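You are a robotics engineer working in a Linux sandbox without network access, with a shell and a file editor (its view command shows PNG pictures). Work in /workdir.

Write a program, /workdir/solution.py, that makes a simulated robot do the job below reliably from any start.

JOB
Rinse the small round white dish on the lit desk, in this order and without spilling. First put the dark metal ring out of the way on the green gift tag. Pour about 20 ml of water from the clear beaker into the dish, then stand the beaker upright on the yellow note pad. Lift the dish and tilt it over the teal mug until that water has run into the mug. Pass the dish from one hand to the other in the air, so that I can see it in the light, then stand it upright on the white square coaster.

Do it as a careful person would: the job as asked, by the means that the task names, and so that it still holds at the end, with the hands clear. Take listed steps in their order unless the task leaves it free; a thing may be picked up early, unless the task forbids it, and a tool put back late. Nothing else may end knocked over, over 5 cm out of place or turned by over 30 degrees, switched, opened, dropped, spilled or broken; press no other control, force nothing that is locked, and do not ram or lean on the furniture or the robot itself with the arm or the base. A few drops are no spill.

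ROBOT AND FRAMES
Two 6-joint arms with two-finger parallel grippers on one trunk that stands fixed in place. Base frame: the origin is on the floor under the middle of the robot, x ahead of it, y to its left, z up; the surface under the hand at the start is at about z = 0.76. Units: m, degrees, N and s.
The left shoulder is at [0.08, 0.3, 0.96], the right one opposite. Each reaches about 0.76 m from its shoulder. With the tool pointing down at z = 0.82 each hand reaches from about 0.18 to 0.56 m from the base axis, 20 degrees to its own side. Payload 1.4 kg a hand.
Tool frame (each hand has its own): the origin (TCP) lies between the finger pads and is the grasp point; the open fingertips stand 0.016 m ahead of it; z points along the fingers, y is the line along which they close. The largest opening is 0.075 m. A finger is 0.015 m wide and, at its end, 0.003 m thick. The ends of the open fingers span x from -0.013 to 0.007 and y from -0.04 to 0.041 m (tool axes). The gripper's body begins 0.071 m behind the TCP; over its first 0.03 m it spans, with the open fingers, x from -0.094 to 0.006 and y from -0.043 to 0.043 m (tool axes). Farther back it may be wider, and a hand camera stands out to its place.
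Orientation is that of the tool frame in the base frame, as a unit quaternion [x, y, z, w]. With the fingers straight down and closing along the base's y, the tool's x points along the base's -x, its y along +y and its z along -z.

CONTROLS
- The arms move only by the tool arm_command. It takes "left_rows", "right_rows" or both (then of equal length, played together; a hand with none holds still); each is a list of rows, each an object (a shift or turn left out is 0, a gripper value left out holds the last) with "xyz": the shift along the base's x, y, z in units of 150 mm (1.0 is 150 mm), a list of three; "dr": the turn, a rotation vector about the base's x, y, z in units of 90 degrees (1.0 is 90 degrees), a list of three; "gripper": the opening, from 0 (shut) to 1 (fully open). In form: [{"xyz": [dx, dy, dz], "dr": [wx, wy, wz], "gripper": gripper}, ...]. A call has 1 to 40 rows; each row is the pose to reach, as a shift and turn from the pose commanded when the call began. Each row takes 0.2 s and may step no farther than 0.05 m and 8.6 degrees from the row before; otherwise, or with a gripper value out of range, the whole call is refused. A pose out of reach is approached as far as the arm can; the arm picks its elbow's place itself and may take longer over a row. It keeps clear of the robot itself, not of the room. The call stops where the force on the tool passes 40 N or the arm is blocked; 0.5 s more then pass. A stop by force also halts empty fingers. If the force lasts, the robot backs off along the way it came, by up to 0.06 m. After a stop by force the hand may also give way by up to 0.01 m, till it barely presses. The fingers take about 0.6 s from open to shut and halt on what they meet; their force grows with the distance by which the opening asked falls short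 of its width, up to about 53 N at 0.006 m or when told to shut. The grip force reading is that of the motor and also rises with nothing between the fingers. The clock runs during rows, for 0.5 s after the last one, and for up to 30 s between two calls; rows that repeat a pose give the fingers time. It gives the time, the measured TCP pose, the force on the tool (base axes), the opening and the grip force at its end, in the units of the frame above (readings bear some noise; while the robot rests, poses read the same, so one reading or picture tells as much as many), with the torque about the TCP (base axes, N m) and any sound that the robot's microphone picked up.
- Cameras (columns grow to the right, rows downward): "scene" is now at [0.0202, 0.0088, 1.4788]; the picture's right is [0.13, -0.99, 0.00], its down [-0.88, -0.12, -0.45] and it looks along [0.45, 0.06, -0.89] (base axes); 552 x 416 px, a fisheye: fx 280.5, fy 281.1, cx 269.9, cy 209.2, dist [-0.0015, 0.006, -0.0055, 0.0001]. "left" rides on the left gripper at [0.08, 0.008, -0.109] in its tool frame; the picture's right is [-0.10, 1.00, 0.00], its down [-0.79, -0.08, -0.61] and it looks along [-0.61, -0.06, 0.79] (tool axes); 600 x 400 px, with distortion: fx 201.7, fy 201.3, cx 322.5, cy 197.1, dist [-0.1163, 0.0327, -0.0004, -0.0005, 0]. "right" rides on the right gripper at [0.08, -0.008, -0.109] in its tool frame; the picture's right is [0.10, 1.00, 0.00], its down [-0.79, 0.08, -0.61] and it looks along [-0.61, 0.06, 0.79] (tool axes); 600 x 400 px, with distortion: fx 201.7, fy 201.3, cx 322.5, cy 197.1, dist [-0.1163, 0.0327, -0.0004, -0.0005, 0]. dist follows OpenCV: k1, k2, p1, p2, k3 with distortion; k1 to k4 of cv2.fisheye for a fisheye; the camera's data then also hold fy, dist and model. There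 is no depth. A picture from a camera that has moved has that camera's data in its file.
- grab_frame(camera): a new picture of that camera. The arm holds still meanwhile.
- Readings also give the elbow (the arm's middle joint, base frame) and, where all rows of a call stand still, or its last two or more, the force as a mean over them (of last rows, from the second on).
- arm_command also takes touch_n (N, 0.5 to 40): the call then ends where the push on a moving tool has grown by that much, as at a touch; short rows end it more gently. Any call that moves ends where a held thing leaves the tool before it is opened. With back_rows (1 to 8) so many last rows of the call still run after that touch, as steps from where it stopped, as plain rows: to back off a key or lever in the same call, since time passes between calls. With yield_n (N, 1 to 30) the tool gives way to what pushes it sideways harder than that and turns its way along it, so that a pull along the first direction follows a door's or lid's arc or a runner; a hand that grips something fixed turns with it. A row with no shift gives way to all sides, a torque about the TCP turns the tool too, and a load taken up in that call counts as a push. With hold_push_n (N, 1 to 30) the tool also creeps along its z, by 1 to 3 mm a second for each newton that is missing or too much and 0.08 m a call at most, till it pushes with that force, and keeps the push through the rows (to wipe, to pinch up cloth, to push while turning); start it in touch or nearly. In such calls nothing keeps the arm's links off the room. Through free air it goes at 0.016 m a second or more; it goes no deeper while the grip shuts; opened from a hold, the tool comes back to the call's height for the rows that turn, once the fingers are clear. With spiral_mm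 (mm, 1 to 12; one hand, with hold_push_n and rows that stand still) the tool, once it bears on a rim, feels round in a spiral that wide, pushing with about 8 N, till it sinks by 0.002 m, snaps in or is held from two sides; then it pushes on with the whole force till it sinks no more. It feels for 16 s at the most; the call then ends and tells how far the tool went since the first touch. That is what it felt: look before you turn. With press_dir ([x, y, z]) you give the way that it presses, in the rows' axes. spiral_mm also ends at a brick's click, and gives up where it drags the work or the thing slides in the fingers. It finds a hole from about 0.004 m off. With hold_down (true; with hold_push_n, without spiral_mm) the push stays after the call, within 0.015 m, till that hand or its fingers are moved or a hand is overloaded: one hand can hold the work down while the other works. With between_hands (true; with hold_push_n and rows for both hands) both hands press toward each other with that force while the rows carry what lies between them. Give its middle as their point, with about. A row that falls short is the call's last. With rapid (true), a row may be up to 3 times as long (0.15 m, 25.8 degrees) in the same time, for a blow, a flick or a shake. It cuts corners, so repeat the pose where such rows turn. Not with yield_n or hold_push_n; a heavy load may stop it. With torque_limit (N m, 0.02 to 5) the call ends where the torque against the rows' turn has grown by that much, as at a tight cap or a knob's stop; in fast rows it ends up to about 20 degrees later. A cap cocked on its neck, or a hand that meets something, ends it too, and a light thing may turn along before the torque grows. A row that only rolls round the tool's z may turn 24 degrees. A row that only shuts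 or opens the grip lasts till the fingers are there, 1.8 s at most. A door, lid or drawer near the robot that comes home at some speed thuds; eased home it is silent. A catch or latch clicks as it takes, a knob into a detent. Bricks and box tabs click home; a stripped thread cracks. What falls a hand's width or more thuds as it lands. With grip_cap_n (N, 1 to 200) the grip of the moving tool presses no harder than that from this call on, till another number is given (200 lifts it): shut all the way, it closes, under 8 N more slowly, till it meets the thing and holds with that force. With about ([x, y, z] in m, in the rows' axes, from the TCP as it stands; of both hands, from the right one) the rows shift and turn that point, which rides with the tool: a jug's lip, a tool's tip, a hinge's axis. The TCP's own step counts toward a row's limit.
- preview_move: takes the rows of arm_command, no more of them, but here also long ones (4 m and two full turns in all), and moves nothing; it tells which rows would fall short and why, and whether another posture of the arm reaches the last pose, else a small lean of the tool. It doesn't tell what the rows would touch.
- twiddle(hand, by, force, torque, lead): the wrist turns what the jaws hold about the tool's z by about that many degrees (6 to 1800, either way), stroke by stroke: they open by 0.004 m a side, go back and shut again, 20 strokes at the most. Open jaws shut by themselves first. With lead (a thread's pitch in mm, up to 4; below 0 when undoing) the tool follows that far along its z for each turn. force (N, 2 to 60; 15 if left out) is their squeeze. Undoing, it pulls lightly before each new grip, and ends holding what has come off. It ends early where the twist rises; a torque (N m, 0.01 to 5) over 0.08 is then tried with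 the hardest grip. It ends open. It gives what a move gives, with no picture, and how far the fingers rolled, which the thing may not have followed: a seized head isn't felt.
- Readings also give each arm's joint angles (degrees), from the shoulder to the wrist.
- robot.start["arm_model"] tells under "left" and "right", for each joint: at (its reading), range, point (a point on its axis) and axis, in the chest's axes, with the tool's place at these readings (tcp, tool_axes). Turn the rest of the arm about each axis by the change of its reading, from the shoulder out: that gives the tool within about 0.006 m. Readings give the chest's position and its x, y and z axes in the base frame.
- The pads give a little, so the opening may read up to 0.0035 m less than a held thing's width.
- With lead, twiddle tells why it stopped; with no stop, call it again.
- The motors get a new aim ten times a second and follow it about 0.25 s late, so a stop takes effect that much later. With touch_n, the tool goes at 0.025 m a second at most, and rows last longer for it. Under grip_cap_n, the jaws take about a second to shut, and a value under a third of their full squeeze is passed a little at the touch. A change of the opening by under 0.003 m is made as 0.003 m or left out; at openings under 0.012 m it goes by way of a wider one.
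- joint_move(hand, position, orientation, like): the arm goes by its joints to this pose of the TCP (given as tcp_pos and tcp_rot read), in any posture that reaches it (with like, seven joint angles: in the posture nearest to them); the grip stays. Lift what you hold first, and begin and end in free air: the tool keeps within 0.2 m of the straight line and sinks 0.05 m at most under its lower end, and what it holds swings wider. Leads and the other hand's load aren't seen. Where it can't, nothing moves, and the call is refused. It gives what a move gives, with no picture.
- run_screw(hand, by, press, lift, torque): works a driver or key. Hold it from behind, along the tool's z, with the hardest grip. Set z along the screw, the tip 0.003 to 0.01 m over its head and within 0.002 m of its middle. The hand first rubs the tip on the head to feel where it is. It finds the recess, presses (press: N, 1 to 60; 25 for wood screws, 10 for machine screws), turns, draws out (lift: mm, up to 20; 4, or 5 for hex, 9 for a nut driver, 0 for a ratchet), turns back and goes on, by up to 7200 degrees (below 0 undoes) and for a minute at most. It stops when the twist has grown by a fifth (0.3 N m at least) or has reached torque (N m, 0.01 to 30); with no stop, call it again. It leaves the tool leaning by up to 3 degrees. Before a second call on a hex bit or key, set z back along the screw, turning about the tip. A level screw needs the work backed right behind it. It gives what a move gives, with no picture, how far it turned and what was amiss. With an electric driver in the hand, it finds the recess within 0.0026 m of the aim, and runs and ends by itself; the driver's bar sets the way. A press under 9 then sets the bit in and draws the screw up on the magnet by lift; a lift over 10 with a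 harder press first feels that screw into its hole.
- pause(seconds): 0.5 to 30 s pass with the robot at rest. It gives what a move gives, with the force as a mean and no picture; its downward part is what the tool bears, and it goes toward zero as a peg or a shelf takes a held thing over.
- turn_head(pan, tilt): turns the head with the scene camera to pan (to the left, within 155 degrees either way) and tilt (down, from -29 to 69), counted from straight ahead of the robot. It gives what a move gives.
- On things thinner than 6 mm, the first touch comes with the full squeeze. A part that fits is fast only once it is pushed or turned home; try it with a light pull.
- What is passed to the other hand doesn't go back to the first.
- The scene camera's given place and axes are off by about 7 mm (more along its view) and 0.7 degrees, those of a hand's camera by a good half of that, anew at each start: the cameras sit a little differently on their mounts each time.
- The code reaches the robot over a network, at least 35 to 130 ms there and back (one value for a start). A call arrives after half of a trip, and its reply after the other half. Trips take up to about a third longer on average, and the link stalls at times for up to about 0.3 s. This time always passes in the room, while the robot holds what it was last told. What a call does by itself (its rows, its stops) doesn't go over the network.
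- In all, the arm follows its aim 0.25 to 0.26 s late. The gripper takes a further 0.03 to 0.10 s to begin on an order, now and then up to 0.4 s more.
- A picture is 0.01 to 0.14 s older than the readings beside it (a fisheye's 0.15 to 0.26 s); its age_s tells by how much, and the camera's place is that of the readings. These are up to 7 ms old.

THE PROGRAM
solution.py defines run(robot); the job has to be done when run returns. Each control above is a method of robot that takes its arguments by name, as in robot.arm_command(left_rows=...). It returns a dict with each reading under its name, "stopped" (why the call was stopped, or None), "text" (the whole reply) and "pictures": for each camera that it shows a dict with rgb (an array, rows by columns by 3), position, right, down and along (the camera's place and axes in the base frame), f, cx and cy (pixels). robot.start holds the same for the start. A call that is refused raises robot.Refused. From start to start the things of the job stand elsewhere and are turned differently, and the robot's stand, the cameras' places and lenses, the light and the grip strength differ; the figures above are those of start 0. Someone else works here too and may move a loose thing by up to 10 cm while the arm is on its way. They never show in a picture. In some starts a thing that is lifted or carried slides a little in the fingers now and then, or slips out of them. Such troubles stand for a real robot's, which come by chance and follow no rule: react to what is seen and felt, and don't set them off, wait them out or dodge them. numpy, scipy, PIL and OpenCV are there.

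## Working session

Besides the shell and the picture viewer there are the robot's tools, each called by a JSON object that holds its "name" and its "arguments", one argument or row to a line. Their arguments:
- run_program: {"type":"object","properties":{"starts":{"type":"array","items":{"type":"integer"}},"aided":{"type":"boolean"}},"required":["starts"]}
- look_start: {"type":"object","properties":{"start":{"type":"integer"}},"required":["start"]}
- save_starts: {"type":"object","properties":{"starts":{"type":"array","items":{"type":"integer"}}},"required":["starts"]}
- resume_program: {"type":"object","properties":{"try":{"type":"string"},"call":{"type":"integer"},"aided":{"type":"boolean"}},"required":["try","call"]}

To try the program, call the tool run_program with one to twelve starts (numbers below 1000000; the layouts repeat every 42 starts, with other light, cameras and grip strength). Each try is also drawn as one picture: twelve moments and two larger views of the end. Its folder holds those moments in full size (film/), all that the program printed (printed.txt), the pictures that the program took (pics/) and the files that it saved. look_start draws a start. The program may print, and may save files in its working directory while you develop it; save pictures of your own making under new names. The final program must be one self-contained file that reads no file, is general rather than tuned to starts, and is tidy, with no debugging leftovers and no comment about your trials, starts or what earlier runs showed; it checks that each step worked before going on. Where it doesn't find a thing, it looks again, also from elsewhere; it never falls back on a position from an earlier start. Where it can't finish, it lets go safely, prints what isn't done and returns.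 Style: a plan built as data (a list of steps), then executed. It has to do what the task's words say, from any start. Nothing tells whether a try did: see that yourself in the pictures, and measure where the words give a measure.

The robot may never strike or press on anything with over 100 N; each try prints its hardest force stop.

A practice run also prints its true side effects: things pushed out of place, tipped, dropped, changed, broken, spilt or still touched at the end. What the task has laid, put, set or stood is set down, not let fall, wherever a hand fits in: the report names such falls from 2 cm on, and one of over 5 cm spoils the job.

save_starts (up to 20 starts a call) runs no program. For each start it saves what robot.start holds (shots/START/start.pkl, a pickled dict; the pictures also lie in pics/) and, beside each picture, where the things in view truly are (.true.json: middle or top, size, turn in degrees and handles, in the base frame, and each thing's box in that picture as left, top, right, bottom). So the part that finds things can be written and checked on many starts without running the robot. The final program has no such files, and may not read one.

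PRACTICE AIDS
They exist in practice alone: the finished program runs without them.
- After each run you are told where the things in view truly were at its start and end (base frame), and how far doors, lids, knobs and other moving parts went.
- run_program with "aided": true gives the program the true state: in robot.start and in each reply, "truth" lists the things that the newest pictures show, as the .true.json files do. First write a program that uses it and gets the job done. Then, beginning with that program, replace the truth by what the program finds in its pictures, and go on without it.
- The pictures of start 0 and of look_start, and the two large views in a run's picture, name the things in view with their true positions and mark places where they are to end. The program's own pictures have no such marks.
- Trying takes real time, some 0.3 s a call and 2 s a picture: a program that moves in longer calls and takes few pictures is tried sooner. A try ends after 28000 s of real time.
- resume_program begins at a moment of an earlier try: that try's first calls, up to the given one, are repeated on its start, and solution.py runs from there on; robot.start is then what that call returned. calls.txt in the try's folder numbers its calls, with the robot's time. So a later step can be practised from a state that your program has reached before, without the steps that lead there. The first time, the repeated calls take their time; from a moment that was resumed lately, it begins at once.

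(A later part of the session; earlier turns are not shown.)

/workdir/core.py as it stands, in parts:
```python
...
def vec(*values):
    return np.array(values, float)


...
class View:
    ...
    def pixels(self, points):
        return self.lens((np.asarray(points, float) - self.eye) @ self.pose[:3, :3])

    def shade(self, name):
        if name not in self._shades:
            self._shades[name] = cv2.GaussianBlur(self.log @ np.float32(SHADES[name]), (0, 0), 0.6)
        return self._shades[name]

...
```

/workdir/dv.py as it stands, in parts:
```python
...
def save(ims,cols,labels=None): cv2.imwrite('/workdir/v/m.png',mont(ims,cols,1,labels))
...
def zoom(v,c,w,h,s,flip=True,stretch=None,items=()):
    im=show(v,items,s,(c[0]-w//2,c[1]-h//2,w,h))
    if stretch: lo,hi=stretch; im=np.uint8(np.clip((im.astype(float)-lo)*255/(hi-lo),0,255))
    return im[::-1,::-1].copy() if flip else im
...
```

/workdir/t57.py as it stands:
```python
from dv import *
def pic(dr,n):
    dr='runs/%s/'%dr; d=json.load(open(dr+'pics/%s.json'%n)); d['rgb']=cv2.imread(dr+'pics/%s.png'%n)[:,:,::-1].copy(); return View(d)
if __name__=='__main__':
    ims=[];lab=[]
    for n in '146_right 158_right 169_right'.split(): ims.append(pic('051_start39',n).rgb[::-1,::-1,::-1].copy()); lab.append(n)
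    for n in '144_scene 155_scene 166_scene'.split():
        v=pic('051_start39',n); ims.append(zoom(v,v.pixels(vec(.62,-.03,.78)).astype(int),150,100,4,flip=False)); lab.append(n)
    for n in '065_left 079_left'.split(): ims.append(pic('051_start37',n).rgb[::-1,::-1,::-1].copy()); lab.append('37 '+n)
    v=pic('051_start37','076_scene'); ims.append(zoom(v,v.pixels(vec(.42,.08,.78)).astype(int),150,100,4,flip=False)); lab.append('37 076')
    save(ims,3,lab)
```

View /workdir/v/m1.png

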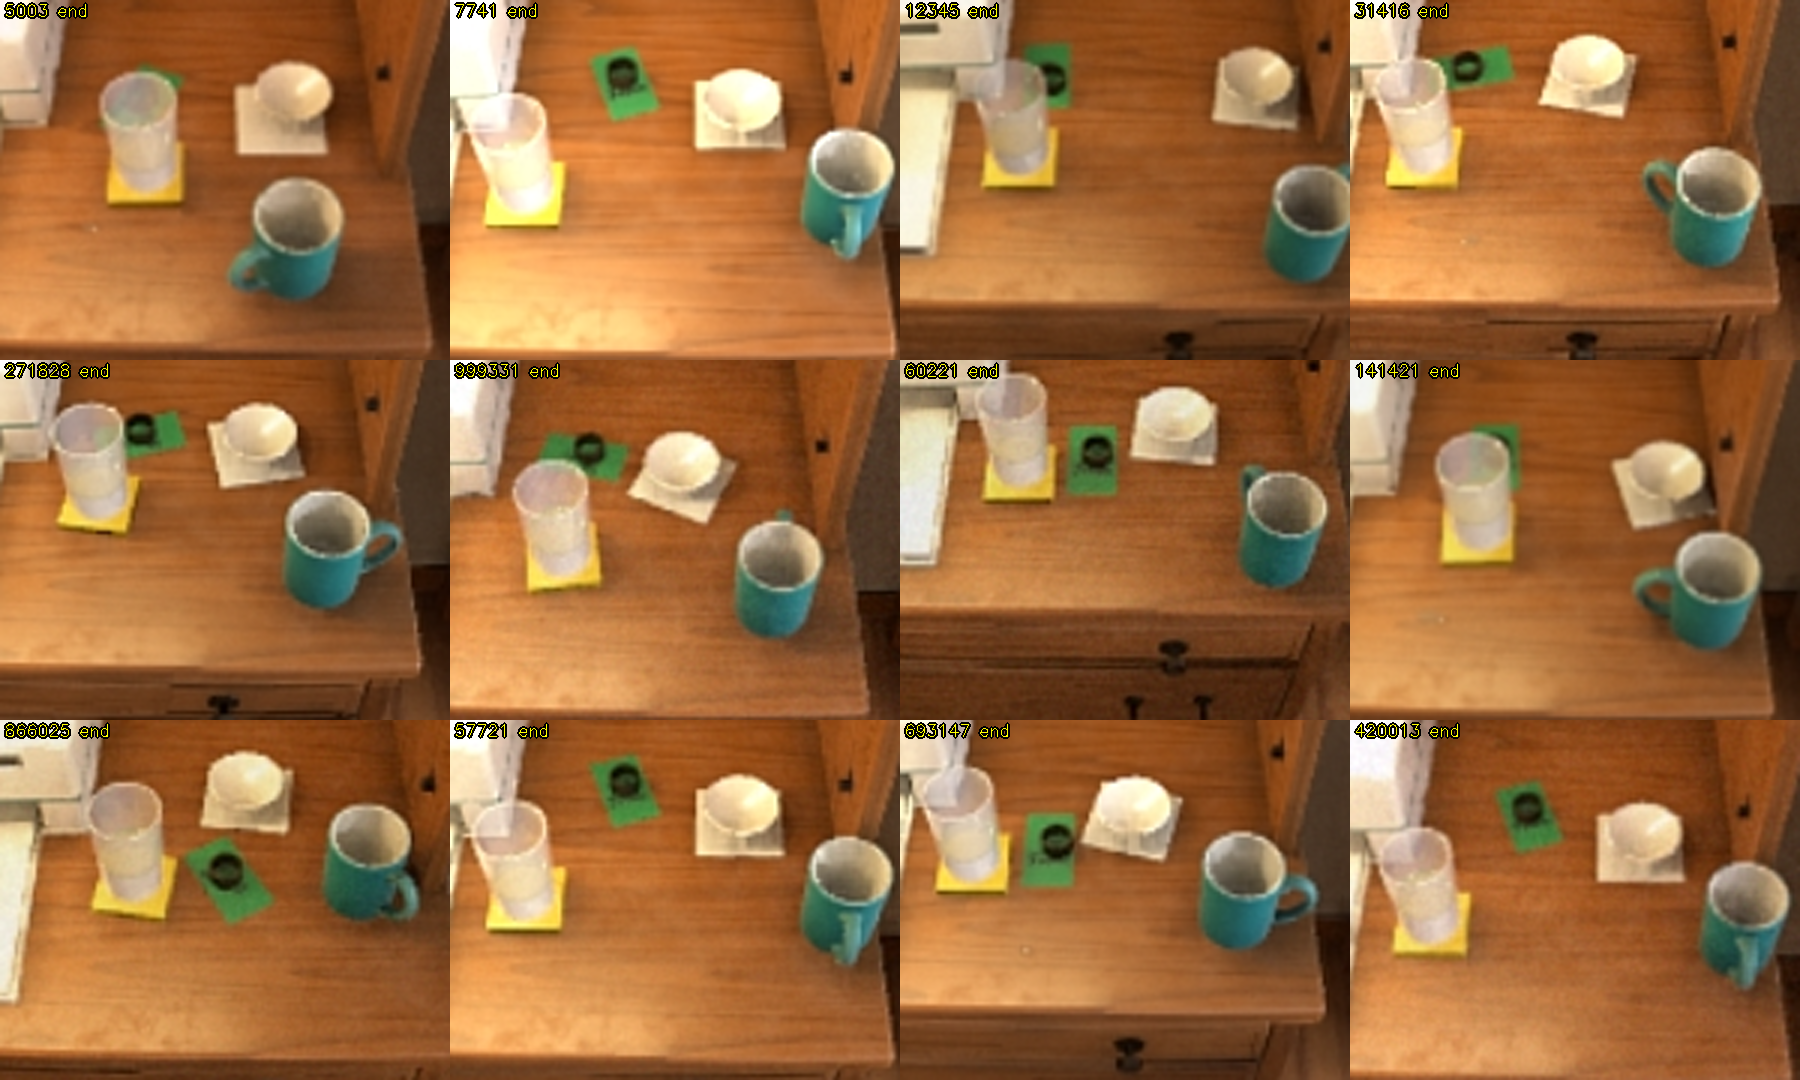

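View /workdir/v/m2.png

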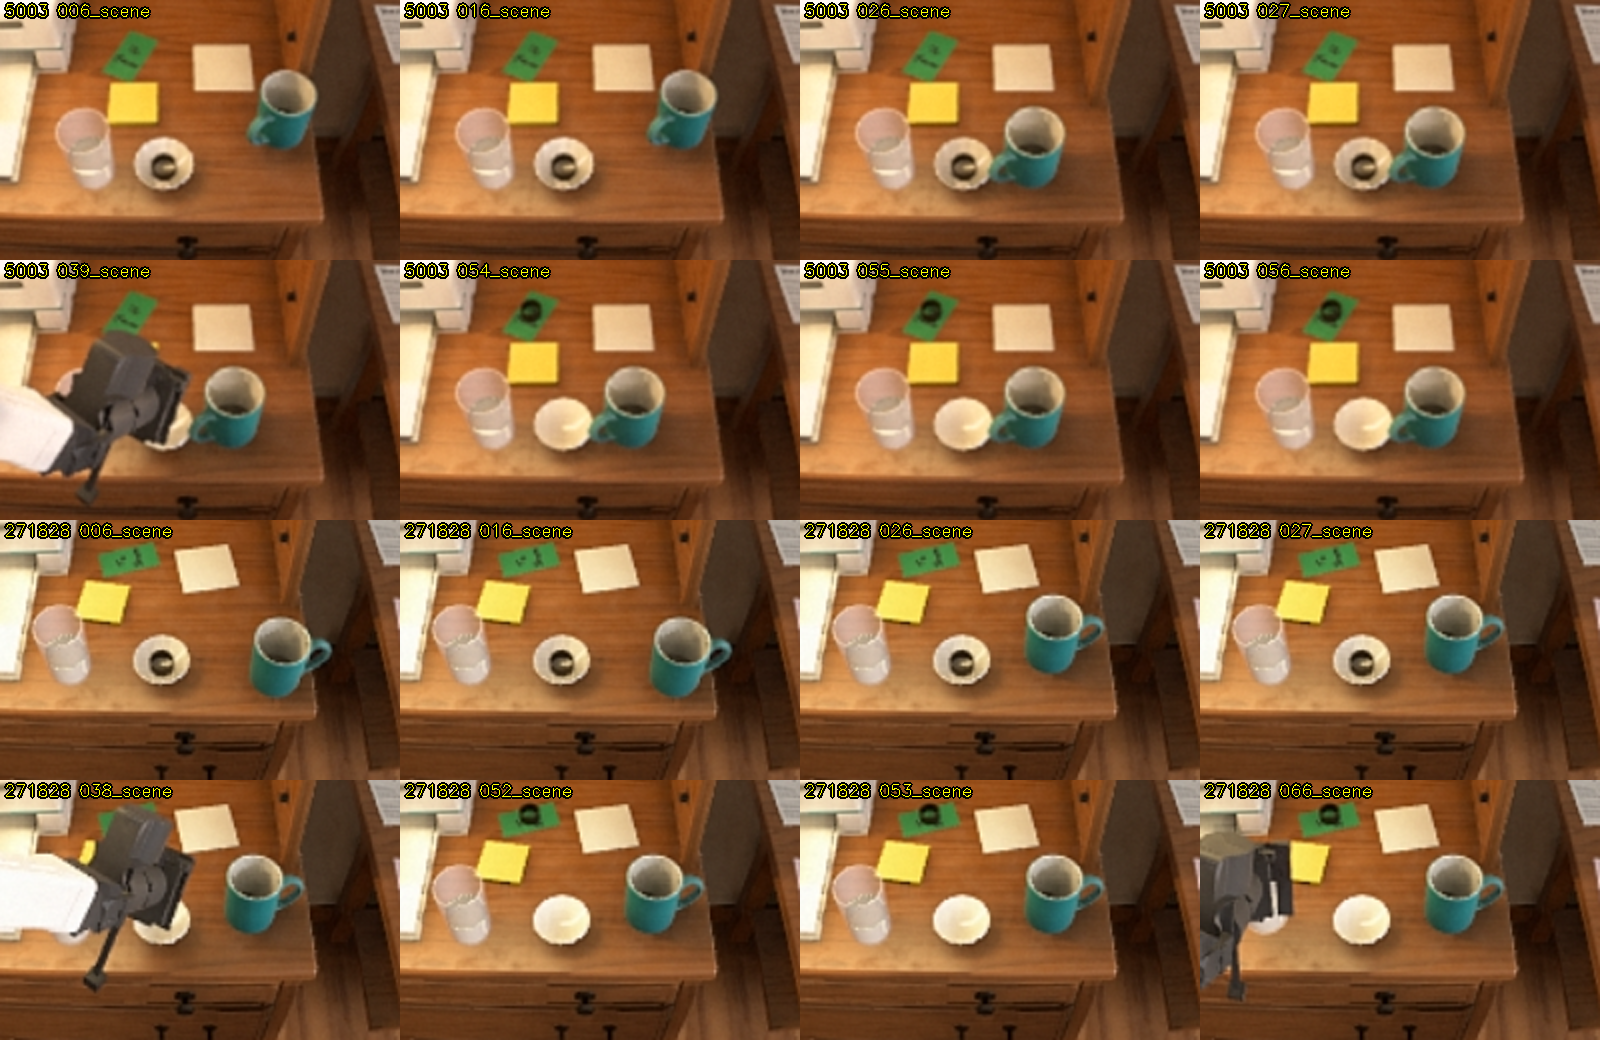

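```bash
cd /workdir; cat > t64.py <<'P'
from t57 import *
import os
core.note=lambda *a:None
ims=[];lab=[]
for dr,P in (('053_start5003',(.43,-.06,.80)),('052_start291',(.55,-.14,.80))):
    N=sorted(f[:-4] for f in os.listdir('runs/'+dr+'/pics') if f.endswith('scene.png'))
    print(dr,N)
    ref=None
    for n in N[3:]:
        w=pic(dr,n); c=w.pixels(vec(*P)).astype(int); z=zoom(w,c,50,50,4,flip=False)
        ims.append(z); lab.append(n[:3])
    while len(ims)%9: ims.append(np.zeros_like(ims[0])); lab.append('')
save(ims,9,lab)
P
python t64.py
```

```text
053_start5003 ['000_scene', '006_scene', '016_scene', '026_scene', '027_scene', '039_scene', '054_scene', '055_scene', '056_scene', '068_scene', '092_scene', '105_scene', '106_scene', '119_scene', '130_scene', '145_scene', '161_scene', '162_scene']
052_start291 ['000_scene', '006_scene', '016_scene', '026_scene', '027_scene', '038_scene', '058_scene', '059_scene', '085_scene', '086_scene', '099_scene', '113_scene', '125_scene', '126_scene', '138_scene', '148_scene', '163_scene', '183_scene', '184_scene']
```

View /workdir/v/m.png

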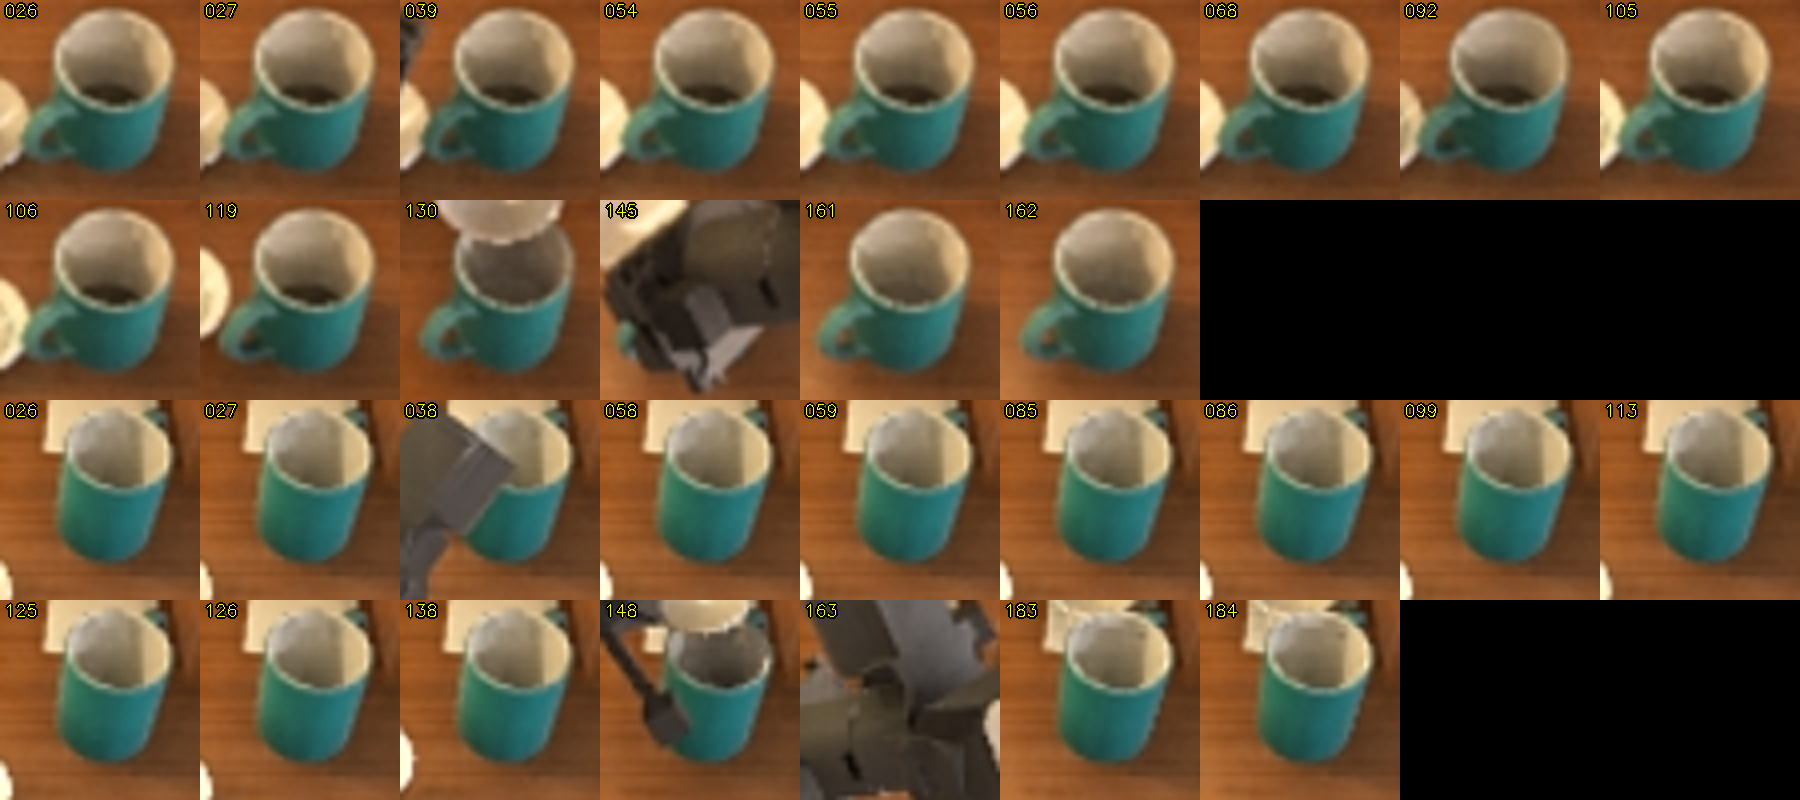

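```bash
cd /workdir; cat > t65.py <<'P'
from t57 import *
import os
core.note=lambda *a:None
for dr,P,ang in (('053_start5003',(.43,-.06,.80),None),('052_start291',(.55,-.14,.80),None)):
    N=sorted(f[:-4] for f in os.listdir('runs/'+dr+'/pics') if f.endswith('scene.png'))
    out=[]
    for n in N[3:]:
        w=pic(dr,n); c=w.pixels(vec(*P)).astype(int)
        g=w.shade('green')[c[1]-25:c[1]+25,c[0]-25:c[0]+25]; m=np.clip((g+.1)/.4,0,1)
        part=m[:,:12] if '5003' in dr else m[:10,34:]
        ys,xs=np.mgrid[:part.shape[0],:part.shape[1]]; Y,X=np.mgrid[:50,:50]; body=m*(X>=14)*(Y>25)
        out.append('%s h(%.2f %.2f n%.0f) b(%.2f %.2f)'%(n[:3],(part*xs).sum()/max(part.sum(),1e-6),(part*ys).sum()/max(part.sum(),1e-6),part.sum(),(body*X).sum()/max(body.sum(),1e-6),(body*Y).sum()/max(body.sum(),1e-6)))
    print(dr); print('\n'.join(out))
P
python t65.py
```

```text
053_start5003
026 h(8.78 33.16 n48) b(26.25 32.94)
027 h(8.78 33.16 n47) b(26.25 32.94)
039 h(8.92 33.34 n43) b(26.29 32.98)
054 h(8.36 32.92 n49) b(26.26 32.93)
055 h(8.42 32.92 n48) b(26.25 32.93)
056 h(8.42 32.97 n49) b(26.26 32.93)
068 h(8.24 32.91 n56) b(25.71 33.00)
092 h(8.37 33.05 n58) b(25.69 33.03)
105 h(8.03 32.81 n60) b(25.69 32.97)
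106 h(8.43 33.03 n50) b(26.25 32.93)
119 h(8.54 32.40 n46) b(26.28 32.99)
130 h(8.93 32.71 n38) b(26.43 32.89)
145 h(6.82 32.60 n15) b(25.42 39.15)
161 h(8.43 32.38 n43) b(25.77 32.93)
162 h(8.88 32.69 n35) b(26.39 32.89)
052_start291
026 h(4.00 4.10 n5) b(26.39 31.74)
027 h(4.03 4.12 n5) b(26.41 31.75)
038 h(4.01 4.11 n5) b(27.42 32.09)
058 h(4.03 4.10 n5) b(26.40 31.75)
059 h(4.02 4.10 n5) b(26.41 31.74)
085 h(4.03 4.09 n5) b(26.40 31.75)
086 h(4.00 4.04 n5) b(26.40 31.75)
099 h(4.00 4.10 n5) b(26.38 31.75)
113 h(4.02 4.07 n5) b(26.39 31.75)
125 h(3.99 4.10 n5) b(26.39 31.74)
126 h(4.01 4.11 n5) b(26.40 31.74)
138 h(3.99 4.06 n5) b(26.44 31.75)
148 h(3.95 4.47 n8) b(28.28 32.16)
163 h(3.57 6.34 n7) b(38.53 41.30)
183 h(3.89 4.00 n7) b(26.36 31.81)
184 h(3.87 3.99 n7) b(26.37 31.81)
```

```bash
cd /workdir; cmp solution.py final.py && cmp solution.py fallback_053.py && echo "solution.py is the tested file"; grep -n -E "^(import|from) " solution.py; mkdir -p /tmp/alone && cp solution.py /tmp/alone/ && cd /tmp/alone && python -c "import solution; print(len(solution.PLAN), 'steps;', solution.run)"
```

```text
solution.py is the tested file
7:import collections
8:import contextlib
9:import copy
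10:import itertools
12:import cv2
13:import numpy as np
14:from scipy.ndimage import gaussian_filter1d
15:from scipy.spatial.transform import Rotation
10 steps; <function run at 0x7f684fd7b7e0>
```

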